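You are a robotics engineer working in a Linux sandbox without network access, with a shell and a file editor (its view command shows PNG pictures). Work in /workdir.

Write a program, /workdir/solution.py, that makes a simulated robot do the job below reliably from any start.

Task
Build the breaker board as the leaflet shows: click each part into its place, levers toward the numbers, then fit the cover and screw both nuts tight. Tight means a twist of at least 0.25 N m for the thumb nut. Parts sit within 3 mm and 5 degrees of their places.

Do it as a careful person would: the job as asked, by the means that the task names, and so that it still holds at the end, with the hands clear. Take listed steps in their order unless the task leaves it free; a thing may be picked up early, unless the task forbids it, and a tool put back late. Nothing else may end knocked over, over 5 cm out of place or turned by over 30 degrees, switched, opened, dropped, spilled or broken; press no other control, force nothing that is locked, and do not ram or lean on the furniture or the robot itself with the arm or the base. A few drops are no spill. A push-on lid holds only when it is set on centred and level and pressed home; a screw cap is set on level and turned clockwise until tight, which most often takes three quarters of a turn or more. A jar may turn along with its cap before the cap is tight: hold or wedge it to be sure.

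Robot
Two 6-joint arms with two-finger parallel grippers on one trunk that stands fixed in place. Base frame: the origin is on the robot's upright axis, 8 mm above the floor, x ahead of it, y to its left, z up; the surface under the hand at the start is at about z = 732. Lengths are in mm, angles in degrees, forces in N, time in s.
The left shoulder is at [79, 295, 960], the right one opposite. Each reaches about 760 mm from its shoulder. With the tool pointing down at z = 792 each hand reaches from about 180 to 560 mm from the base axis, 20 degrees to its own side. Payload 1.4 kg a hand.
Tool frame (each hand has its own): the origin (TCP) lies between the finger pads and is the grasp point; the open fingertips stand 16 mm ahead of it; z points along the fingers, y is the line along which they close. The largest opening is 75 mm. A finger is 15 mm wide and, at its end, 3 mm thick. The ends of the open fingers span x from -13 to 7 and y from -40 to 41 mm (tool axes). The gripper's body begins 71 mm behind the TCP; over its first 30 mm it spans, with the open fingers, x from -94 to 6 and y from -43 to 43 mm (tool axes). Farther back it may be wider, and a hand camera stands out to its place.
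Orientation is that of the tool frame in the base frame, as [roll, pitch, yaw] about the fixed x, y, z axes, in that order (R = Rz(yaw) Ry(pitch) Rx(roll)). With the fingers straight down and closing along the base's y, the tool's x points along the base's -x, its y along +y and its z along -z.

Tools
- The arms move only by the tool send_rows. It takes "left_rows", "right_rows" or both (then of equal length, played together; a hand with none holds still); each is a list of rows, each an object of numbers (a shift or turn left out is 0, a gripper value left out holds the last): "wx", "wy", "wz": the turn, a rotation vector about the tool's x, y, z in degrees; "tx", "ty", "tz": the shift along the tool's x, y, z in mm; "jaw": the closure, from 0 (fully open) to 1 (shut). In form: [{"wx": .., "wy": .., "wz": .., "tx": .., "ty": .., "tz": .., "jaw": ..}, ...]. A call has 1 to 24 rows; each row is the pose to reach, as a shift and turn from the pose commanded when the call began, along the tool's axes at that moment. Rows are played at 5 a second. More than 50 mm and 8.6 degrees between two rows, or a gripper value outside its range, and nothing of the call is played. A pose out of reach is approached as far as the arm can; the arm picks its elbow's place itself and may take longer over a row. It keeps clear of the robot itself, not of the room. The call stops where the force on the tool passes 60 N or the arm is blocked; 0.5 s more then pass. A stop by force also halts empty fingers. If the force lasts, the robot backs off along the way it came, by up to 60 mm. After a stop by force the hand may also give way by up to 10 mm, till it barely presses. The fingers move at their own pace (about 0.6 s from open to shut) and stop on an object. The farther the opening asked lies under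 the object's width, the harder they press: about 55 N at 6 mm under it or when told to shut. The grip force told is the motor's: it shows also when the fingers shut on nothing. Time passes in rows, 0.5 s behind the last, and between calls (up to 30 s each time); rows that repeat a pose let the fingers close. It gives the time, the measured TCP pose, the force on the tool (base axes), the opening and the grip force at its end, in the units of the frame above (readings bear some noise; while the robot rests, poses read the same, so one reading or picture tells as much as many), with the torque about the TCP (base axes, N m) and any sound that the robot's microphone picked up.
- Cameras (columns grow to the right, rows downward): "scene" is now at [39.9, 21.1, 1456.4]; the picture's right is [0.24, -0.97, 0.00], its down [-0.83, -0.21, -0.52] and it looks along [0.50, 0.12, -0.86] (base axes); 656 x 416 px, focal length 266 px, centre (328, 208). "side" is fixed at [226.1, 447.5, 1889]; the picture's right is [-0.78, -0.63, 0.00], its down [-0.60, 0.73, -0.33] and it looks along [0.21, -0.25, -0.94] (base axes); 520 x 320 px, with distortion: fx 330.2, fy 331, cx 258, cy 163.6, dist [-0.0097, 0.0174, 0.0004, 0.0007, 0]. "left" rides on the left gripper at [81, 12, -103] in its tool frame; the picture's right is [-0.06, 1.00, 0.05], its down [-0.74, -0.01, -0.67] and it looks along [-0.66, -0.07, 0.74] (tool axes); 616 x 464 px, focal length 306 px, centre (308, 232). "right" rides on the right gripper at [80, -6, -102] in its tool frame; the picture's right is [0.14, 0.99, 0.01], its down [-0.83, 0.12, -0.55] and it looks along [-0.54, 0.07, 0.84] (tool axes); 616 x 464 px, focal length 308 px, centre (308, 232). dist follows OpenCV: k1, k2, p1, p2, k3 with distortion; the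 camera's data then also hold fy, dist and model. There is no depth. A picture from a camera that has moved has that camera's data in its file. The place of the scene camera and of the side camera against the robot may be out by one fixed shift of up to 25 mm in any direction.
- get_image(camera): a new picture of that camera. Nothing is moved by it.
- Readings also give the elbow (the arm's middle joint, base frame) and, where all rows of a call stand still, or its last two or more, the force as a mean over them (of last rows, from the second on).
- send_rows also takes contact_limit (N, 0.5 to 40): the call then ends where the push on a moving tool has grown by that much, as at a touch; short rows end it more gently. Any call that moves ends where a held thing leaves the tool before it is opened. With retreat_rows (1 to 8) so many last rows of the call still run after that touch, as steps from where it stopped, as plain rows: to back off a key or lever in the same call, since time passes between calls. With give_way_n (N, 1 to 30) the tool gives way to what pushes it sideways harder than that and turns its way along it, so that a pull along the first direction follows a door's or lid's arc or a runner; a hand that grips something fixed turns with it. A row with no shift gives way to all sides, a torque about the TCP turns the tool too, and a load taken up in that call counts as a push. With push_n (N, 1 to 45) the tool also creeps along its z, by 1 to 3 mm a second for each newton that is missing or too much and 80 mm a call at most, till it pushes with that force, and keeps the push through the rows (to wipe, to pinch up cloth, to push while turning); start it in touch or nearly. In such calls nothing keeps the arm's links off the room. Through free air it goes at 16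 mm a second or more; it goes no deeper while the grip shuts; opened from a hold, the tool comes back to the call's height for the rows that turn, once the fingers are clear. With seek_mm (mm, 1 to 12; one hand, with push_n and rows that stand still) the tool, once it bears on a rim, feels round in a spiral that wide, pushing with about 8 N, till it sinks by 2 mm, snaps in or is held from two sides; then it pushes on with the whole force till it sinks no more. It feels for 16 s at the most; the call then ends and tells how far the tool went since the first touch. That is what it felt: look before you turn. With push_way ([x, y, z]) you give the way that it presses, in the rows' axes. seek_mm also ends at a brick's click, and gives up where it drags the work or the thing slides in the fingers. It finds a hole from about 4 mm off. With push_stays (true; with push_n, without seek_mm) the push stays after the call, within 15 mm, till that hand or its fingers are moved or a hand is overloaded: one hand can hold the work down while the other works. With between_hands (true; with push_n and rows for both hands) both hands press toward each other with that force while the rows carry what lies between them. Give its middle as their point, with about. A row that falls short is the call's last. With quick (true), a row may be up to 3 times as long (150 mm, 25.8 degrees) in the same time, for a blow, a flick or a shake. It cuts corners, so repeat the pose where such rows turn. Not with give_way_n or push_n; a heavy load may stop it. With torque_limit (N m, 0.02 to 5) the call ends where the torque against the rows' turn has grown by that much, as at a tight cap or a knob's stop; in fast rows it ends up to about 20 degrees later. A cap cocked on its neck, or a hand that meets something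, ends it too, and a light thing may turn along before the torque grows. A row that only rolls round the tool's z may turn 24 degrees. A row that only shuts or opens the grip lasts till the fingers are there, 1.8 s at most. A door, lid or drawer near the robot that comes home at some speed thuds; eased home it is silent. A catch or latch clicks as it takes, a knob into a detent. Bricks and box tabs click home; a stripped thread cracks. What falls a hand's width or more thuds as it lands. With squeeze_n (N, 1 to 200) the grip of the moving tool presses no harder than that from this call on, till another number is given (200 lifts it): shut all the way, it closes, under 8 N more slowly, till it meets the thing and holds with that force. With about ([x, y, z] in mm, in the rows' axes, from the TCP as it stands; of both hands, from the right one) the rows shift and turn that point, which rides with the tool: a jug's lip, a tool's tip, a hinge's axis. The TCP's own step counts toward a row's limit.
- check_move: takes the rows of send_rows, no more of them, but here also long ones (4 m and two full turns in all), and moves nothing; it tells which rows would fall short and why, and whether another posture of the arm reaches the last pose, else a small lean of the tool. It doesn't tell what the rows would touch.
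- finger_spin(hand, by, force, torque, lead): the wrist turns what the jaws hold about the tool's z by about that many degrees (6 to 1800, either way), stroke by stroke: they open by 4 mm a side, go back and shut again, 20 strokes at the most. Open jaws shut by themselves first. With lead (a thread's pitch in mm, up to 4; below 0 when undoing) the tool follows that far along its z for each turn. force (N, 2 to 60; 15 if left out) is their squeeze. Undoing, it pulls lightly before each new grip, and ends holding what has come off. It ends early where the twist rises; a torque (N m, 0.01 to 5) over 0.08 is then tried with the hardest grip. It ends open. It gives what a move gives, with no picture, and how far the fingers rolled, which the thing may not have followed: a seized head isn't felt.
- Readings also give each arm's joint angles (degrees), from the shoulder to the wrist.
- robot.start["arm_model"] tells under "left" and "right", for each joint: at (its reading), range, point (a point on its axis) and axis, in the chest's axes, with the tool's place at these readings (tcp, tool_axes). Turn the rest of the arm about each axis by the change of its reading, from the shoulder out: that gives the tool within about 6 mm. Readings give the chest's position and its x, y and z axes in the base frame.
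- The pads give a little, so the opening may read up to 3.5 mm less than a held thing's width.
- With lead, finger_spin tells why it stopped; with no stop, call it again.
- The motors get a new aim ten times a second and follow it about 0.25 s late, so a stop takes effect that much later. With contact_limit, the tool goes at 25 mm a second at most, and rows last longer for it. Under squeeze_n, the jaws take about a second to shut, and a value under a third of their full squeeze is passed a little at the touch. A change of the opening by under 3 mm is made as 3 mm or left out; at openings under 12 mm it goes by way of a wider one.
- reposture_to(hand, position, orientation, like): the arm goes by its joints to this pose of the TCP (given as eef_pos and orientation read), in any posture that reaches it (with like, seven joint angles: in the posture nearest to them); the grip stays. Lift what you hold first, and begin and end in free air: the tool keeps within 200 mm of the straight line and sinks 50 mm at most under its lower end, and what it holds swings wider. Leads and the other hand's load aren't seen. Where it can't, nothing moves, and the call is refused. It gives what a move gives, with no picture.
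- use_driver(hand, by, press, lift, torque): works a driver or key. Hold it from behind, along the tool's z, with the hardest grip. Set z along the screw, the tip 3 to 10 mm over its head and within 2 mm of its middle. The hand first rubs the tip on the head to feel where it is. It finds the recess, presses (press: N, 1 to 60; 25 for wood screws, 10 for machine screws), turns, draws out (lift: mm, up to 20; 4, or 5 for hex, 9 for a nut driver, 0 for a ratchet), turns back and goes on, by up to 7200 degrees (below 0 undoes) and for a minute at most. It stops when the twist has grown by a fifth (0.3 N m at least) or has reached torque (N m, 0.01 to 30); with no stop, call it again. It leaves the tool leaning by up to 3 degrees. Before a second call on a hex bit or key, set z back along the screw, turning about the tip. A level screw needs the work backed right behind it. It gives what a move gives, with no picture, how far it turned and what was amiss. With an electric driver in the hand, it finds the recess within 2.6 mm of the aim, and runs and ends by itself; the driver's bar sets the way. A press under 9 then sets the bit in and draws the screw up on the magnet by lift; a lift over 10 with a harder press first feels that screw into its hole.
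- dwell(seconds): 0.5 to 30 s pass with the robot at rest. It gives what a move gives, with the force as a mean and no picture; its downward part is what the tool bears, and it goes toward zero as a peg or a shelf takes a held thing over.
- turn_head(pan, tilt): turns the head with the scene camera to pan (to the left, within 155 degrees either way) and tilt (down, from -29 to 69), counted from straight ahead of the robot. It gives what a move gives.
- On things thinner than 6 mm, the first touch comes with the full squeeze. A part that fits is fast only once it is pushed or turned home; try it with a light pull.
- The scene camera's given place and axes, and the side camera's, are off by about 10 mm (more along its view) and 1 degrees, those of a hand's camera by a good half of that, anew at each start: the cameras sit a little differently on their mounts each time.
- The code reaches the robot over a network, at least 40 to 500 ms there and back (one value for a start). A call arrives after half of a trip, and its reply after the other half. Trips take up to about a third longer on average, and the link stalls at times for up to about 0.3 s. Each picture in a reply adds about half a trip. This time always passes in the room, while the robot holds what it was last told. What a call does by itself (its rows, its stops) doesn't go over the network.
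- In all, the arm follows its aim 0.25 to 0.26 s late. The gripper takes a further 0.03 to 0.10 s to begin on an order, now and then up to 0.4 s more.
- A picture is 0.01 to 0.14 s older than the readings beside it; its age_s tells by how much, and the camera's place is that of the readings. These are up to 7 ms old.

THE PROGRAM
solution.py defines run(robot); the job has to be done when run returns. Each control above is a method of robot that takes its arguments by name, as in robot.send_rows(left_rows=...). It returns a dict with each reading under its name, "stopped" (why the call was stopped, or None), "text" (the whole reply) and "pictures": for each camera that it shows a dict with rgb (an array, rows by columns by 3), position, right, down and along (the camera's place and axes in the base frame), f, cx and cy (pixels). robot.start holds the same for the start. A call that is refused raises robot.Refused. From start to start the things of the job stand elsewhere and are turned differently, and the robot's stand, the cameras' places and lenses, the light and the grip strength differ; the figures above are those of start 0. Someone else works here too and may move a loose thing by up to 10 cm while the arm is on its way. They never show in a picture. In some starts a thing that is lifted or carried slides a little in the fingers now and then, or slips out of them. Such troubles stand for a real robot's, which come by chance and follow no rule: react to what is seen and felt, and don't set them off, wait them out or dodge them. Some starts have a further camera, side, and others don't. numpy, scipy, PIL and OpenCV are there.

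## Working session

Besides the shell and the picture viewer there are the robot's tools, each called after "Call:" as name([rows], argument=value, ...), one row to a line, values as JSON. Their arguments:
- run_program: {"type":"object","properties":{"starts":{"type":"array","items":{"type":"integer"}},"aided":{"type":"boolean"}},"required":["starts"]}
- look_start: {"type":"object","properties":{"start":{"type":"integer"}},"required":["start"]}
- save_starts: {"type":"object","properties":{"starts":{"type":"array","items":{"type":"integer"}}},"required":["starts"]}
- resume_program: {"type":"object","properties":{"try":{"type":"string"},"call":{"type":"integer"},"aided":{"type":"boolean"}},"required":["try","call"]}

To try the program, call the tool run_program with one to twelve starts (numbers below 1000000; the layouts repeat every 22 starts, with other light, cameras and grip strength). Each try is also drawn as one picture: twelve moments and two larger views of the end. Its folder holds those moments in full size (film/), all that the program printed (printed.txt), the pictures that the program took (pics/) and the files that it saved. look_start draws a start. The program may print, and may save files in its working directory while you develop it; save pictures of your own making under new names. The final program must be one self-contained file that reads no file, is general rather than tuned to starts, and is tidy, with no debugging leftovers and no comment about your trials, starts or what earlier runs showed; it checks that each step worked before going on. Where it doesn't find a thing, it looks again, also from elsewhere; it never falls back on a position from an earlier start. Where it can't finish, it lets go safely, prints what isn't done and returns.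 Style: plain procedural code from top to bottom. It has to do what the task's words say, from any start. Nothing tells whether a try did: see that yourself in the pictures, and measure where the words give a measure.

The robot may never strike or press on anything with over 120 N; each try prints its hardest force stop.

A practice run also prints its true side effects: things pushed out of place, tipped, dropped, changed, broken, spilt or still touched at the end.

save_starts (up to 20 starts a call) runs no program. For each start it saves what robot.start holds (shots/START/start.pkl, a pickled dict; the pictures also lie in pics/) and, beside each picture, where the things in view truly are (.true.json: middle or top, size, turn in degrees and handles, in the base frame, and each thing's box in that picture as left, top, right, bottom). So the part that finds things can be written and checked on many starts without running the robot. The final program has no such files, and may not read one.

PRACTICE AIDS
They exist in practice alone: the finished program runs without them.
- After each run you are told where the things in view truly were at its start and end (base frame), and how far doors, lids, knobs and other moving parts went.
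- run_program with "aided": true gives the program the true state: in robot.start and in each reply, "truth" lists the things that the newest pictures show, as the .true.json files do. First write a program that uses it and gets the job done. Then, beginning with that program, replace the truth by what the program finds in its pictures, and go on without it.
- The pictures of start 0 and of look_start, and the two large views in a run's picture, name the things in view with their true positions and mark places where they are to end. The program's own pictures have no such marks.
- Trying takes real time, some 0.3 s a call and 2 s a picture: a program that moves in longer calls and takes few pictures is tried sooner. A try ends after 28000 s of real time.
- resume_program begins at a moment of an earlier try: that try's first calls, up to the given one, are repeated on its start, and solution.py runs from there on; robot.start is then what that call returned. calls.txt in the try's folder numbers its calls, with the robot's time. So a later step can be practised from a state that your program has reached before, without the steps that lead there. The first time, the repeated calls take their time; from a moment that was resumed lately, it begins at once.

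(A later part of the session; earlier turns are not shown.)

```bash
cd /workdir && ls && wc -l src/* && ls -d */ | head -30
```

```text
dev
pics
runs
shots
solution.py
src
start0
v
   164 src/10_geometry.py
    76 src/20_shapes.py
    98 src/25_parts.py
   235 src/30_vision.py
   258 src/40_estimate.py
   183 src/45_finding.py
   160 src/50_motion.py
   428 src/60_planning.py
   228 src/70_handling.py
   141 src/75_fitting.py
   115 src/78_survey.py
    75 src/80_job.py
    48 src/90_begin.py
  2209 total
dev/
pics/
runs/
shots/
src/
start0/
v/
```

```bash
cd /workdir && cat src/50_motion.py src/70_handling.py
```

```text
# ---------------------------------------------------------------- moving

STIFFNESS = np.radians([78.0, 78.0, 78.0, 10.5, 10.5, 10.5])
BACKLASH = np.array([0.11, 0, 0, 0.1, 0.17, 0.08])
SAG_MOST = np.array([0.4, 1.5, 1.5, 3.0, 3.0, 1.0])
AIM_LOW, AIM_HIGH = np.array([-120, -80, -68, -87, -87, -117]), np.array([120, 115, 84, 87, 87, 117])


class Setback(Exception):
    """A step didn't go as planned."""


def read_pose(reply, hand):
    return pose(reply[hand + '_eef_pos'], Rotation.from_euler('xyz', reply[hand + '_orientation'], degrees=True).as_matrix())


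def note_reply(reply):
    for hand, arm in S.arms.items():
        q = inverse(hand, read_pose(reply, hand))
        note_travel(arm, np.clip(arm.q, q - BACKLASH, q + BACKLASH))
        arm.gap, arm.force = reply[hand + '_finger_gap'], np.array(reply[hand + '_wrist_force'])
    S.reply, S.snapped = reply, S.snapped or 'snap' in reply.get('text', '').partition('heard')[2]
    return reply


def friction(hand, q):
    """How far each joint trails its aim: the part that follows its motion, and the steady part."""
    load = weight_torques(hand, q)
    return (np.array([0.4, 1.25 + 0.13 * (max(load[1], 3) - 9), 0.9, 1.25, 1.3, 0.9]),
            np.array([0, -0.27, -0.2, 0, 0, 0]) + S.arms[hand].sag)


def straining(hand, q, force, point=(0, 0, 0)):
    """How far the joints' aims must lie ahead for the tool to bear on a point of its frame with a force."""
    force = forward(hand, q)[:3, :3].T @ force
    slopes = adjoint(inv(pose(point))) @ jacobian(hand, q)
    return np.degrees(slopes[:3].T @ force) / 1000 / STIFFNESS


def realign(hand):
    """Makes the arm's aim known again after a move was cut short."""
    S.arms[hand].aim = read_pose(S.reply, hand)
    with suppress(S.robot.Refused):
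        note_reply(S.robot.reposture_to(hand=hand, position=S.reply[hand + '_eef_pos'],
                                        orientation=S.reply[hand + '_orientation'], like=S.reply[hand + '_joint angles']))


def play(aims, gaps=None, rest=2, **options):
    """Plays rows of joint aims for one hand or both, then some rows of rest; long steps are divided."""
    poses = {hand: [S.arms[hand].aim] for hand in aims}
    for i in range(max(len(rows) for rows in aims.values()) + rest):
        steps = {hand: (poses[hand][-1], forward(hand, rows[min(i, len(rows) - 1)].clip(AIM_LOW, AIM_HIGH)))
                 for hand, rows in aims.items()}
        changes = [twist(inv(A) @ B) for A, B in steps.values()]
        longest = max(max(size(change[:3]) / 49, size(change[3:]) / 8.4) for change in changes)
        parts = 1 + int(longest / (3 if options.get('quick') else 1))
        for hand, (A, B) in steps.items():
            poses[hand] += [between(A, B, (k + 1) / parts) for k in range(parts)]
    for first in range(1, len(poses[hand]), 24):
        rows = {}
        for hand in aims:
            back, jaw = inv(S.arms[hand].aim), {'jaw': float(1 - gaps[hand] / 75)} if gaps else {}
            rows[hand + '_rows'] = [dict(zip(('tx', 'ty', 'tz', 'wx', 'wy', 'wz'), twist(back @ T).round(6).tolist()), **jaw)
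                                    for T in poses[hand][first:first + 24]]
        reply = note_reply(S.robot.send_rows(**rows, **options))
        if reply['stopped'] or 'out of reach' in reply['text']:
            log('CUT', brief(reply))  #DEV
            for hand in aims:
                realign(hand)
            raise Setback('a move was cut short')
        for hand in aims:
            S.arms[hand].aim = poses[hand][first:first + 24][-1]
    return reply


def lead(hand, path):
    """Aims that run ahead of a path of joint angles by what friction holds back."""
    path = np.array([S.arms[hand].q, *path])
    aims = []
    for i in range(1, len(path)):
        drag, sag = friction(hand, path[i])
        way = path[min(i + 1, len(path) - 1)] - path[max(0, min(i - 1, len(path) - 3))]
        aims.append(path[i] + sag + drag * np.clip(way / 0.08, -1, 1))
    return aims


def line(hand, start, end, step):
    change = twist(inv(start) @ end)
    count = 1 + int(max(size(change[:3]) / step, size(change[3:]) / min(7, step / 3)))
    return [joints_for(hand, between(start, end, (i + 1) / count)) for i in range(count)]


def swing(start, end):
    count = 1 + int(np.abs(end - start).max() / 6)
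    return list(np.linspace(start, end, count + 1)[1:])


def glide(hand, T, step=15.0, gap=None):
    play({hand: lead(hand, line(hand, tool_of(hand), T, step))}, None if gap is None else {hand: gap})


def relax(hand):
    """Sets the aim where the arm rests, so that it strains against nothing."""
    arm = S.arms[hand]
    start, end = inverse(hand, arm.aim), arm.q + friction(hand, arm.q)[1]
    play({hand: swing(start, end)})


def settle(hand, T, within=1.0, point=(0, 0, 8), upward=2.0, turning=1.0, drop=0.0, tries=6):
    """Brings a point of the tool to its place in the pose T, moving as few joints as will do. With a drop
    it stops that much higher, where the shoulder alone will bring it down. Gives the number of moves."""
    arm = S.arms[hand]
    level = adjoint(inv(pose(point, T[:3, :3].T)))
    if drop:
        arc = level @ jacobian(hand, arm.q)[:, 1]
        level[:2] -= np.outer(arc[:2] / arc[2], level[2])
    level /= np.array([within, within, upward, 1.3, 1.3, turning])[:, None]
    choices = np.array(list(np.ndindex((2,) * 6))[1:], bool)
    for attempt in range(tries):
        miss = level @ twist(inv(tool_of(hand)) @ T) + [0, 0, drop / upward, 0, 0, 0]
        log('  settle', np.round(miss, 1), arm.sag)  #DEV
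        if max(size(miss[:2]), *np.abs(miss[2:])) < 1:
            return attempt
        slopes, steps = level @ jacobian(hand, arm.q), np.zeros(choices.shape)
        for step, moving in zip(steps, choices):
            step[moving] = np.linalg.lstsq(slopes[:, moving], miss, rcond=None)[0]
        scatter = (size(slopes.T) * size(inv(jacobian(hand, arm.q)) * [1.2, 1.2, 1.2, 0.1, 0.1, 0.1])) ** 2
        step = steps[np.argmin(size(steps @ slopes.T - miss) ** 2 + 0.1 * choices @ scatter)]
        goal = arm.q + step
        drag, sag = friction(hand, goal)
        play({hand: [goal + sag + np.sign(step) * (drag - 0.05)]})
        log('  stepped', step, goal - arm.q)  #DEV
        arm.sag = np.clip(arm.sag + np.where(step != 0, 0.3 * np.clip(goal - arm.q, -1.5, 1.5), 0), -SAG_MOST, SAG_MOST)
    return tries


def bear_down(hand, depth, point, aside=None):
    """Lowers the tool by the shoulder alone, while the wrist may draw it aside."""
    arm = S.arms[hand]
    slopes = adjoint(inv(pose(point, tool_of(hand)[:3, :3].T))) @ jacobian(hand, arm.q)
    drag, sag = friction(hand, arm.q)
    down = np.eye(6)[1] * (drag[1] - depth / slopes[2, 1])
    if aside is None:
        aims = np.linspace(np.eye(6)[1] * drag[1], down, 2 + int(depth / 4))[1:]
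    else:
        step = np.r_[0, 0, 0, np.linalg.solve(slopes[[0, 1, 5], 3:], aside)]
        step += drag * np.clip(2.5 * step / np.abs(step).max(), -1, 1)
        aims = np.linspace(down + 0.3 * step, down + step, 8)
    play({hand: list(arm.q + sag + aims)})


def press(hand, T, force, point):
    """Moves toward the tool pose T while a point of the tool's frame bears on something with a force."""
    path = line(hand, tool_of(hand), T, 6)
    play({hand: [aim + straining(hand, q, force, point) for aim, q in zip(lead(hand, path), path)]})


def set_jaws(hand, gap, squeeze=200):
    note_reply(S.robot.send_rows(**{hand + '_rows': [{'jaw': float(1 - gap / 75)}]}, squeeze_n=squeeze))
    return S.arms[hand].gap
# ---------------------------------------------------------------- carrying things

def load_of(hand):
    return next((thing for thing in S.things if thing.parent == hand), None)


def raised(hand, T, height=CARRY_HEIGHT):
    """The tool pose T, lifted till the gripper and its load are this high over the table."""
    middles, radii = gripper_balls(hand, 60.0)
    lowest, load = (carry(T, middles)[:, 2] - radii).min(), load_of(hand)
    if load:
        lowest = min(lowest, outline(load, T @ load.place.value)[:, 2].min())
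    return shift(0, 0, max(0, table_z() + height - lowest)) @ T


def go(hand, T, gap=None):
    """Goes up, over all things and down to the tool pose T."""
    start, end = raised(hand, tool_of(hand)), raised(hand, T)
    across = [raised(hand, true_tool(hand, q)) for q in swing(joints_for(hand, start), joints_for(hand, end))]
    path = line(hand, tool_of(hand), start, 22) + [joints_for(hand, step) for step in across] + line(hand, end, T, 18)
    play({hand: lead(hand, path)}, None if gap is None else {hand: gap})


def park(hand):
    frames = links(hand, S.arms[hand].q)
    if min(frames[k][1, 3] * SIDE[hand] for k in (3, 6)) < 310:
        go(hand, tool_down((290, 380 * SIDE[hand], table_z() + 230), 20 * SIDE[hand]))


def travel(hand, T, gap=None):
    park(OTHER[hand])
    go(hand, T, gap)


def sight(hand, thing, needed=True):
    """Makes sure that a loose thing is still where it was."""
    view = look(hand, [thing], 1)
    if not view.found and (needed or well_in_sight(view, thing)):
        S.doubted.append(thing)
        raise Setback(f"the {thing.kind} isn't where it was")


def reach_round(hand, thing, grip):
    """Lowers the open fingers on both sides of a thing."""
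    grips = grips_of(thing)

    def over(height):
        return shift(0, 0, height) @ pose_of(thing) @ grips.tools[grip]

    alike = np.abs((grips.tools - grips.tools[grip]) * [1, 1, 1, 0.03]).max((1, 2)) < 0.2
    thing.tried = thing.tried + 3 * np.outer(np.array(HANDS) == hand, alike)
    go(hand, raised(hand, over(0)), opening_for(grips.widths[grip]))
    sight(hand, thing, needed=False)
    hover = outline(thing)[:, 2].max() - over(0)[2, 3] + 28
    glide(hand, over(hover))
    sight(hand, thing)
    settle(hand, over(hover), 3, upward=6, turning=2.5, tries=3)
    glide(hand, over(8), 8)
    look(hand, [thing], 0)
    settle(hand, over(0), 1.5, upward=3, turning=1.5, drop=7, tries=4)
    bear_down(hand, tool_of(hand)[2, 3] - over(0)[2, 3], (0, 0, 8))
    relax(hand)
    log('  round', thing.kind, twist(inv(over(0)) @ tool_of(hand)))  #DEV


def pinch(hand, thing, grip):
    width = grips_of(thing).widths[grip]
    log('  pinch', thing.kind, width, set_jaws(hand, 0))  #DEV
    if not -5 < set_jaws(hand, 0) - width < 2.5:
        S.doubted.append(thing)
        raise Setback(f"the fingers didn't get the {thing.kind}")


def take(hand, thing, grip):
    """Shuts the fingers, which draws the thing square between them."""
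    pinch(hand, thing, grip)
    tool = grips_of(thing).tools[grip]
    miss = twist(inv(tool_of(hand)) @ pose_of(thing) @ tool) * [1, 0, 1, 0, 1, 0]
    assign(thing, hand, nudge(miss) @ inv(tool), spread(tool, [1.5, 0.7, 1.5, 1.5, 2, 1.5]))
    thing.grip = grip


def watch_load(hand, needed=False):
    """Sees how the load sits in the fingers now; it may have slid."""
    load = load_of(hand)
    tool = inv(load.place.value)
    if S.arms[hand].gap < grips_of(load).widths[load.grip] - 6:
        raise Setback(f'the {load.kind} slipped')
    view = look(hand, landmarks=0)
    for doubts in ([0.2, 0.1, 0.2, 0.2, 0.4, 0.2], [4, 0.5, 4, 1, 8, 1]):
        add_doubt(load.place, spread(tool, doubts))
        if track(view, load):
            return view
    if needed:
        raise Setback(f"the {load.kind} can't be made out in the fingers")
    return view


def pick(hand, thing, grip):
    park(OTHER[hand])
    reach_round(hand, thing, grip)
    thing.origin = pose_of(thing)
    take(hand, thing, grip)
    glide(hand, raised(hand, tool_of(hand)), 18)
    watch_load(hand)
    log('  held', twist(thing.place.value @ grips_of(thing).tools[grip]))  #DEV


def laid(thing, T):
    """The pose on the table in which a thing comes to rest from the pose T."""
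    rest = rest_of(thing, T)
    A = T @ inv(rest)
    return shift(*carry(T, thing.shape.middle * S.scale)[:2], 0) @ rot(2, bearing(A[:2, 0] + [A[1, 1], -A[0, 1]])) @ rest


def leave(thing, T, along, turning):
    T = laid(thing, T)
    assign(thing, 'table', T, level_doubt(thing, T, along, turning))


def let_go(hand, width):
    relax(hand)
    set_jaws(hand, opening_for(width))


def withdraw(hand, thing, gap=None):
    """Lifts the hand off a thing and sees how it was left."""
    glide(hand, shift(0, 0, 45) @ tool_of(hand))
    found = gap is None and look(hand, [thing], 1).found
    glide(hand, raised(hand, tool_of(hand)), 25, gap)
    if not found:
        sight(hand, thing)


def put_down(hand, spot):
    thing = load_of(hand)

    def over(height):
        return shift(0, 0, table_z() + height) @ laid(thing, spot) @ inv(thing.place.value)

    travel(hand, raised(hand, over(0)))
    watch_load(hand)
    glide(hand, over(12))
    look(hand, [thing], 1)
    middle = carry(thing.place.value, thing.shape.middle * S.scale)
    settle(hand, over(0), 4, middle, upward=5, turning=3, drop=10, tries=2)
    bear_down(hand, outline(thing)[:, 2].min() - table_z() + 3, middle)
    let_go(hand, S.arms[hand].gap)
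    leave(thing, pose_of(thing), 3, 3)
    withdraw(hand, thing)


def draw(thing, grips, end):
    """Draws a large thing over the table with one hand or both."""
    for hand in HANDS:
        park(hand)
    for hand, grip in grips.items():
        reach_round(hand, thing, grip)
    for hand, grip in grips.items():
        pinch(hand, thing, grip)
    stops = [pose_of(thing)] + slide_path(thing, pose_of(thing), end)
    holds = {hand: inv(stops[0]) @ tool_of(hand) for hand in grips}
    path = [shift(0, 0, 2) @ between(A, B, part) for A, B in zip(stops, stops[1:]) for part in (0.5, 1)]
    try:
        play({hand: lead(hand, [joints_for(hand, T @ hold) for T in path]) for hand, hold in holds.items()})
    finally:
        poses = [tool_of(hand) @ inv(hold) for hand, hold in holds.items()]
        leave(thing, between(poses[0], poses[-1], 0.5), 5, 3)
    for hand, grip in grips.items():
        let_go(hand, grips_of(thing).widths[grip])
    for hand in grips:
        glide(hand, raised(hand, tool_of(hand), CARRY_HEIGHT + 20))
    for hand in grips:
        sight(hand, thing)


def rake(hand, thing, hold, tip, way):
    """Draws a thing along under the shut fingertips."""
    def over(height):
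        return shift(0, 0, height) @ pose_of(thing) @ hold

    travel(hand, raised(hand, over(0)), 75)
    sight(hand, thing, needed=False)
    glide(hand, over(55))
    sight(hand, thing)
    glide(hand, over(14), 8, 0)
    look(hand, [thing], 0)
    settle(hand, over(0), 2, tip, upward=5, turning=4, drop=12, tries=4)
    bear_down(hand, tool_of(hand)[2, 3] - over(0)[2, 3] + 6, tip)
    end = pose(way) @ tool_of(hand)
    press(hand, tool_of(hand), (0, 0, -4), tip)
    leave(thing, pose(way) @ pose_of(thing), 10, 12)
    press(hand, end, 2 * unit(way) - (0, 0, 5), tip)
    withdraw(hand, thing, 75)


def pass_over(giver, seats):
    """Hands a bar to the other hand, which takes it by its flanks."""
    thing, taker = load_of(giver), OTHER[giver]
    grips, held = grips_of(thing), inv(thing.place.value)
    cost, grip, meeting = plan_passing(thing, seats)
    log('  meeting', cost, grip)  #DEV
    if np.isinf(cost):
        raise Setback(f"the hands can't meet at the {thing.kind}")

    def before(distance):
        return pose_of(thing) @ grips.tools[grip] @ shift(0, 0, -distance)

    travel(giver, shift(0, 90 * SIDE[giver], 0) @ meeting @ held @ shift(0, 0, -30))
    go(taker, shift(0, 50 * SIDE[taker], 0) @ meeting @ grips.tools[grip] @ shift(0, 0, -60), opening_for(grips.widths[grip]))
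    glide(giver, meeting @ held)
    settle(giver, meeting @ held, 8, upward=8, turning=3, tries=1)
    relax(giver)
    watch_load(giver)
    for distance, within in ((60, 8), (30, 2), (0, 1.5)):
        glide(taker, before(distance), 10)
        if not look(taker, [thing], 0).found and distance == 30:
            raise Setback(f"the {thing.kind} can't be made out in the other hand")
        if distance < 60:
            settle(taker, before(distance), within, upward=within, turning=1.5, tries=4)
    relax(taker)
    take(taker, thing, grip)
    let_go(giver, S.arms[giver].gap)
    glide(giver, tool_of(giver) @ shift(0, 0, -50), 10)
    glide(giver, shift(0, 60 * SIDE[giver], 0) @ tool_of(giver), 30)
    park(giver)
    watch_load(taker)
    log('  held', twist(thing.place.value @ grips.tools[grip]))  #DEV
```

```bash
cd /workdir && cat src/75_fitting.py src/78_survey.py src/80_job.py src/90_begin.py
```

```text
# ---------------------------------------------------------------- fitting parts to the plate

def heights_of(kind):
    """How high over its seat a part meets the rims round it, and under what height it has surely passed them."""
    return np.multiply({'cover': (16, 3.5), 'nut': (13, 9)}.get(kind, (4.5, 2.5) if kind in BARS else (11, 5.5)), S.scale)


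def watch_board(view, closely):
    """Makes sure of the board's place by the plate and, looking closely, by the parts on it."""
    marks = [S.plate] + [part for part in fitted_parts() if closely and part.kind != 'nut']
    for along, turning in ((0.3, 0.1), (6, 2)):
        add_doubt(S.plate.place, level_doubt(S.plate, S.plate.place.value, along, turning))
        seen = [track(view, mark) for mark in sorted(marks, key=lambda mark: mark.kind not in LARGE)]
        if 2 * seen.count(True) >= seen.count(False):
            return
    S.doubted.append(S.plate)
    raise Setback("the board isn't where it was")


def offset_from(seat, hand):
    """Sees how far the load is off its seat, along the plate's axes."""
    watch_board(watch_load(hand, needed=True), closely=load_of(hand).kind in ('cover', 'nut'))
    return (inv(pose_of(S.plate)) @ pose_of(load_of(hand)) - seat)[:3, 3]


def set_in(hand, seat):
    """Lowers the load past the rims round its seat. A module leans away from its neighbour, so that it can be
    slid over a divider till its lower edge meets the next one."""
    thing = load_of(hand)
    module, (rim, deep) = thing.kind in MODULES, heights_of(thing.kind)
    drop, within = (4.5, 1.0) if module else (7, 0.8)

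    def over(x, y, height):
        return pose_of(S.plate) @ pose(seat[:3, 3] + (x, y, height), turn((0, 5 * module, 0)) @ seat[:3, :3]) @ inv(thing.place.value)

    travel(hand, raised(hand, over(10 * module, 0, 0)))
    offset_from(seat, hand)
    settle(hand, raised(hand, over(4 * module, 0, 0)), 3, upward=12, turning=1.5, tries=2)
    for scatter in ((0, 0), (0, 0), (-0.8, 0.8), (0.8, -0.8), (-0.8, -0.8), (0.8, 0.8)):
        foot = carry(thing.place.value, np.array([0, RAIL_Y, COVER_TOP]) * (thing.kind == 'cover'))
        glide(hand, over(3 * module, 0, rim + drop + 1), 10)
        arc = adjoint(inv(pose(foot, (inv(tool_of(hand)) @ pose_of(S.plate))[:3, :3]))) @ jacobian(hand, S.arms[hand].q)[:, 1]
        x, y = scatter + module * (arc[:2] / arc[2] * (-1.6, 1.5) - (0.5, 0))
        for _ in range(4):
            offset_from(seat, hand)
            if settle(hand, over(x, y, rim), within, foot, 2.2, 0.35 if thing.kind == 'cover' else 0.6, drop, 4) == 0:
                break
        log('  ABOVE', scatter, twist(inv(pose_of(S.plate) @ seat) @ pose_of(thing)), arc[:2] / arc[2])  #DEV
        bear_down(hand, tool_of(hand)[2, 3] - over(0, 0, rim - 7)[2, 3], foot)
        for force in (2.5, 4, 4, 0) if module else (0,):
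            press(hand, over(0, 0, deep - 4), (0, 0, -4), foot)
            miss = offset_from(seat, hand)
            log('  DOWN', thing.kind, hand, force, twist(inv(pose_of(S.plate) @ seat) @ pose_of(thing)))  #DEV
            if miss[2] < deep or S.snapped:
                return foot
            way = -pose_of(S.plate)[:3, :3] @ (np.sign(miss) * ((1, 0, 0) if miss[2] > rim - 2 else (0, 1, 0)))
            if force:
                press(hand, pose(2 * way - (0, 0, 2)) @ tool_of(hand), force * way - (0, 0, 2), foot)
        glide(hand, shift(0, 0, rim + 8 - miss[2]) @ tool_of(hand), 6)
    raise Setback(f"the {thing.kind} won't go into its place")


def click_in(hand, seat):
    """Sets the load in and presses it home; without a click, it has to stand a light pull."""
    thing, S.snapped = load_of(hand), False
    foot = set_in(hand, seat)
    press(hand, pose_of(S.plate) @ seat @ inv(thing.place.value), (0, 0, -5), foot)
    q = S.arms[hand].q
    drag, sag = friction(hand, q)
    for force in (12,) if thing.kind == 'cover' else (13, 20, 27, 34, 41, 46):
        if not S.snapped:
            play({hand: [q + sag + np.eye(6)[1] * drag + straining(hand, q, (0, 0, less - force), foot) for less in (4, 0)]}, rest=0)
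            log('  press', force, S.arms[hand].force, S.snapped)  #DEV
    play({hand: swing(inverse(hand, S.arms[hand].aim), q + sag)})
    if thing.kind == 'cover' and offset_from(seat, hand)[2] > 2.5:
        raise Setback("the cover doesn't lie on the plate")
    if thing.kind != 'cover' and not S.snapped:
        glide(hand, shift(0, 0, 9) @ tool_of(hand), 4)
        if offset_from(seat, hand)[2] > 3:
            raise Setback(f"the {thing.kind} didn't click")
        glide(hand, true_tool(hand, q), 4)
    log('  SEATED', thing.kind, hand, twist(inv(pose_of(S.plate) @ seat) @ pose_of(thing)), S.snapped)  #DEV
    assign(thing, S.plate, seat, np.diag([0.5, 0.5, 0.3, 0.3, 0.3, 0.5]) ** 2)
    let_go(hand, S.arms[hand].gap)
    glide(hand, raised(hand, tool_of(hand)))


def thread_on(hand, seat):
    """Slips a nut over its stud, down to where the thread begins."""
    nut, S.snapped = load_of(hand), False
    set_in(hand, seat)
    assign(nut, S.plate, shift(0, 0, THREAD) @ seat, np.diag([0.3, 0.3, 1, 0.5, 0.5, 1]) ** 2)
    let_go(hand, S.arms[hand].gap - 10)
    glide(hand, raised(hand, tool_of(hand)))


def round_nut(nut, angle):
    """The tool round a nut on its stud, turned by an angle from where the fingers have most room."""
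    place = nut.place.value[:3, 3] + (0, 0, NUT_TOP * S.scale + 8.5)
    return pose_of(S.plate) @ tool_down(place, 180 * (place[0] > 0) + angle) @ shift(6, 0, 0)


def stroke(hand, nut, angle, shut, **options):
    """Opens or shuts the jaws, then turns the tool round the nut to an angle; gives the twist that it feels."""
    start = bearing((inv(round_nut(nut, 0)) @ tool_of(hand))[0, :3])
    path = [joints_for(hand, round_nut(nut, step)) for step in np.linspace(start, angle, 2 + int(abs(angle - start) / 15))[1:]]
    aims = [inverse(hand, S.arms[hand].aim)] + lead(hand, path)
    return play({hand: aims}, {hand: 0 if shut else NUT_WIDTH * S.scale + 9}, 1, quick=True, **options)[hand + '_torque'][2]


def tighten(nut):
    """Runs a nut down by some strokes and tries its hold; tells whether it is tight."""
    checkpoint('tighten')  #DEV
    angles = np.arange(-35, 36, 5)
    costs = {hand: np.minimum(posture_cost(hand, round_nut(nut, angles)), 20) for hand in HANDS}
    hand = min(HANDS, key=lambda hand: costs[hand].sum())
    angles = angles[costs[hand] <= max(np.sort(costs[hand])[4], 19)]
    travel(hand, shift(0, 0, 22) @ round_nut(nut, angles.mean()), NUT_WIDTH * S.scale + 16)
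    watch_board(look(hand, landmarks=0), closely=True)
    settle(hand, round_nut(nut, angles.mean()), 2, upward=4, turning=3, drop=16, tries=4)
    bear_down(hand, tool_of(hand)[2, 3] - round_nut(nut, 0)[2, 3], (0, 0, 8))
    idle = [0.1]
    for count in range(8 + int(360 * nut.place.value[2, 3] - 360 * (PLATE_TOP + COVER_TOP) * S.scale) // int(PITCH * np.ptp(angles))):
        stroke(hand, nut, angles[-1], False)
        if count % 8 == 0:
            watch_board(look(hand, landmarks=0), closely=True)
        settle(hand, round_nut(nut, angles[-1]), 3.5, upward=2.5, turning=6, tries=2)
        log('  stroke', count, twist(inv(round_nut(nut, angles[-1])) @ tool_of(hand))[:3], idle[-1])  #DEV
        try:
            idle.append(stroke(hand, nut, angles[0], True, squeeze_n=30, torque_limit=0.2))
        except Setback:
            break
        if idle[-1] > np.median(idle) + 0.2 or S.arms[hand].gap < NUT_WIDTH * S.scale - 4:
            break
        nut.place.value[2, 3] = max(nut.place.value[2, 3] - PITCH * np.ptp(angles) / 360, (PLATE_TOP + COVER_TOP) * S.scale)
    stroke(hand, nut, angles.mean() + 12, False)
    tight = any(stroke(hand, nut, angle, True, squeeze_n=200) > np.median(idle) + 0.4 for angle in angles.mean() + np.arange(8, -17, -4))
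    log('  TIGHT', tight, count, S.reply[hand + '_torque'], np.median(idle), S.arms[hand].gap)  #DEV
    let_go(hand, NUT_WIDTH * S.scale - 10)
    glide(hand, raised(hand, tool_of(hand)))
    return tight
# ---------------------------------------------------------------- keeping track of the table

KIT = ('plate', 'main switch', 'earth leakage unit', 'surge arrester', 'geyser breaker', 'plug breaker', 'plug breaker',
       'stove breaker', 'neutral bar', 'earth bar', 'cover', 'light breaker', 'light breaker', 'blanking module', 'nut', 'nut')
ROUNDS = ((((330, 110), (590, 110), (700, 380), (490, 480), (250, 430)), 345, 0),
          (((240, 90), (450, 0), (430, 280), (700, 150), (680, 580), (420, 620), (180, 480)), 320, -30))


def view_of(hand, place, height=340.0, aside=0.0):
    """Takes a picture that looks down on a place of the table, past the hand's fingers."""
    mount = S.arms[hand].mount.value
    turns, tilts = (grid.ravel() for grid in np.meshgrid(np.arange(-60, 61, 15), np.arange(-25, 41, 5)))
    tools = rot(2, bearing(place - SHOULDER[hand][:2]) + turns) @ rot(1, 180 - tilts)
    rays = tools[:, :3, :3] @ mount[:3, :3] @ [0, -0.3, 1]
    tools[:, :3, 3] = np.r_[place, table_z()] + rays * height / rays[:, 2:] - tools[:, :3, :3] @ mount[:3, 3]
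    costs = posture_cost(hand, tools) + np.abs(tilts) / 8 + np.abs(turns - aside) / 15
    if np.isfinite(costs.min()):
        travel(hand, tools[costs.argmin()], 75)
    return take_view(hand)


def lost_things():
    return [thing for thing in S.things if thing.parent is None]


def board_shape():
    """The plate and all that is fitted to it as one shape."""
    solids = list(S.plate.shape.solids)
    for part in fitted_parts():
        place = np.r_[np.repeat(part.place.value[:3, 3] / S.scale, 2), 0]
        solids += [(paint, *(numbers + place)) for paint, *numbers in part.shape.solids]
    return make_shape(solids, 5.0)


def search(views, least=1.0, leaning=False):
    postures, bare = {hand: arm.q for hand, arm in S.arms.items()}, S.plate.shape
    for view in views:
        view.fits = [(thing, fit) for thing, fit in view.fits if thing not in lost_things()]
    for thing in lost_things():
        if thing is S.plate:
            S.shapes['plate'] = S.plate.shape = board_shape()
        found = discover(views, thing, least, leaning)
        S.shapes['plate'] = S.plate.shape = bare
        if found and S.ground is None:
            solve_afresh(views)
    for hand, q in postures.items():
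        note_travel(S.arms[hand], q)


def survey(places, height, aside):
    """Pictures of the whole table, each hand taking its own side."""
    views = []
    for hand in HANDS:
        for x, y in places:
            views.append(view_of(hand, np.array([x, y * SIDE[hand]]), height, aside * SIDE[hand]))
            learn_mount(views[-1])
            review(views[-1])
    return views


def review(view):
    """Follows the things in a picture, and gives up the places of small loose ones that plainly aren't there."""
    for thing, T in sorted(things_in_sight(view), key=lambda item: size(item[1][:3, 3]) + 400 * (item[0].kind == 'nut')):
        if size(T[:3, 3]) < 520 and not track(view, thing) and thing.parent == 'table' and thing.kind not in LARGE:
            if well_in_sight(view, thing) and getattr(match_thing(view, thing), 'match', 1) < 0.4:
                thing.parent = None


def find_all(near=()):
    """Looks for the things whose places aren't known: near these places first, then all over the table."""
    views = S.first_views if S.ground is None else []
    for place in near:
        for height, aside in ((340, 0), (300, 45), (300, -45)):
            if lost_things():
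                views.append(view_of(HANDS[int(place[1] < 0)], place[:2], height, aside))
                review(views[-1])
                search(views[-1:], 1.12)
    search(views, 1.12, leaning=True)
    search(views)
    for places, height, aside in ROUNDS:
        if lost_things():
            views += survey(places, height, aside)
            search(views, 1.1)
    for least, leaning in ((1.0, False), (1.0, True), (0.9, False)):
        search(views, least, leaning)
    log('FOUND', [t.kind for t in lost_things()])  #DEV
    if lost_things():
        raise Setback("can't find the " + ', the '.join(thing.kind for thing in lost_things()))
    return True


def free_hands():
    """Takes the empty hands off everything, then sets down what a hand still holds."""
    for hand, arm in S.arms.items():
        thing = load_of(hand)
        if thing and arm.gap < 4:
            leave(thing, pose_of(thing), 50, 90)
            S.doubted.append(thing)
        if not load_of(hand):
            let_go(hand, arm.gap)
            if load_of(OTHER[hand]) and size(tool_of('left')[:3, 3] - tool_of('right')[:3, 3]) < 120:
                glide(hand, tool_of(hand) @ shift(0, 0, -50), 10)
        glide(hand, raised(hand, tool_of(hand)))
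        realign(hand)
    for hand in HANDS:
        if load_of(hand):
            put_down(hand, spot_for(hand, load_of(hand)))


def recover():
    free_hands()
    near = [middle_of(thing) for thing in S.doubted if thing.parent == 'table']
    while S.doubted:
        S.doubted.pop().parent = None
    find_all(near)
# ---------------------------------------------------------------- the job


def carry_out(plan):
    """Makes the planned move; tells whether it ends with the thing in a hand."""
    log('PLAN', describe(plan))  #DEV
    if np.isinf(plan.cost):
        raise Setback(f'no hand can get at the {plan.thing.kind}')
    if plan.grip is None:
        rake(plan.hand, plan.thing, plan.hold, plan.tip, plan.way)
    elif plan.thing.kind == 'cover' and plan.spot is not None:
        draw(plan.thing, {plan.hand: plan.grip}, plan.spot)
    else:
        pick(plan.hand, plan.thing, plan.grip)
        if plan.spot is not None:
            put_down(plan.hand, plan.spot)
            plan.thing.tried = 0.0
    return plan.thing.parent in HANDS


def bring_plate():
    """Clears a thing out of the plate's lane, or draws the plate once the lane is clear; tells whether it is there."""
    checkpoint('plate')  #DEV
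    drag, S.station = S.drag, S.drag.path[-1]
    if size((pose_of(S.plate) - S.station)[:2, 3]) < 25:
        S.lane = np.zeros(GRID, np.uint8)
        return True
    drag.path = slide_path(S.plate, pose_of(S.plate), S.station)
    S.lane = lane_of(drag)
    crossed = things_in(S.lane)
    log('DRAG', S.station[:3, 3], drag.cost, [t.kind for t in crossed])  #DEV
    for thing in sorted(crossed, key=lambda thing: grip_costs(thing, pose_of(thing), obstacles(thing)).min()):
        plan = plan_next(thing, seats_of(thing.kind), direct=False)
        if np.isfinite(plan.cost):
            return carry_out(plan)
    draw(S.plate, drag.grips, S.station)
    return False


def advance(kind, x):
    """Does the next thing that brings a part to its place; tells whether it is there."""
    checkpoint(kind, x)  #DEV
    S.station, seats = pose_of(S.plate), seats_of(kind, x)
    for thing in known_things():
        if thing.kind == kind == 'nut' and thing.parent is S.plate and thing.place.value[0, 3] * x > 0:
            return tighten(thing)
    loose = [thing for thing in known_things() if thing.kind == kind and thing.parent is not S.plate]
    plan = min((plan_next(thing, seats) for thing in loose), key=lambda plan: plan.cost)
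    if not carry_out(plan):
        return False
    thing = plan.thing
    if grips_of(thing).uses[thing.grip] == 'pass':
        pass_over(thing.parent, seats)
    seat = min(seats, key=lambda seat: fit_costs(thing, [seat])[HANDS.index(thing.parent), thing.grip])
    (thread_on if kind == 'nut' else click_in)(thing.parent, seat)
    return kind != 'nut'


def persist(step, *arguments):
    """Repeats a step till it tells that it is done, and sets things right after each setback."""
    setbacks, upset = 0, False
    for _ in range(25):
        try:
            if upset:
                recover()
            upset = False
            if step(*arguments):
                return
        except (Setback, S.robot.Refused) as setback:
            log('SETBACK', setback)  #DEV
            setbacks, upset = setbacks + 1, True
            if setbacks > D.most: raise  #DEV
            if setbacks > 9:
                raise
    raise Setback('a step is getting nowhere')
def begin(robot):
    vars(S).clear()
    S.robot, S.random, S.shapes, S.snapped = robot, np.random.default_rng(1), make_shapes(), False
    S.doubt, S.unknowns, S.things, S.arms, S.scale = np.zeros((0, 0)), [], [], {}, 1.0
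    S.doubted, S.first_views, S.ground, S.grips, S.pairs, S.lane = [], [], None, {}, None, np.zeros(GRID, np.uint8)
    S.turns = np.array([pose(axes=axes) for axes in Rotation.from_quat(S.random.normal(size=(6000, 4))).as_matrix()])
    S.size, S.table = add_unknown(np.array([1.0]), [0.05]), add_unknown(np.array([738.0]), [10.0])
    for hand in HANDS:
        start = read_pose(robot.start, hand)
        S.arms[hand] = Record(aim=start, q=inverse(hand, start), sag=np.zeros(6), casts=[], drift=add_unknown(np.eye(4), DRIFT),
                              bend=add_unknown(np.zeros(10), [1.0, 1.2, 1.5, 2.0, 2.0, 2.5, 0.15, 0.2, 0.5, 0.5]),
                              mount=add_unknown(inv(start) @ told_pose(robot.start['pictures'][hand]), [3.5, 3.5, 8.0, 0.5, 0.5, 0.5]))
    note_reply(robot.start)
    for hand in HANDS:
        learn_mount(take_view(hand, robot.start['pictures'][hand]))
    for kind in KIT:
        add_thing(kind)
    S.plate = S.things[KIT.index('plate')]


def build(undone):
    """Works through the leaflet and strikes each finished step off the list."""
    persist(find_all)
    against_truth(S.robot.start.get('truth'))  #DEV
    learn_ground()
    S.drag = plan_drag()
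    persist(bring_plate)
    while undone:
        persist(advance, *undone[0])
        undone.pop(0)


def run(robot):
    robot = Spy(robot)  #DEV
    begin(robot)
    undone = list(STEPS)
    S.undone = undone  #DEV
    try:
        build(undone)
    except (Setback, robot.Refused) as setback:
        print(f'Giving up: {setback}. Not done: {", ".join(kind for kind, _ in undone)}.')
    except Exception: log(traceback.format_exc()); print('CRASH'); return  #DEV
    for _ in range(3):
        with suppress(Setback, robot.Refused):
            free_hands()
            for hand in HANDS:
                park(hand)
            return
```

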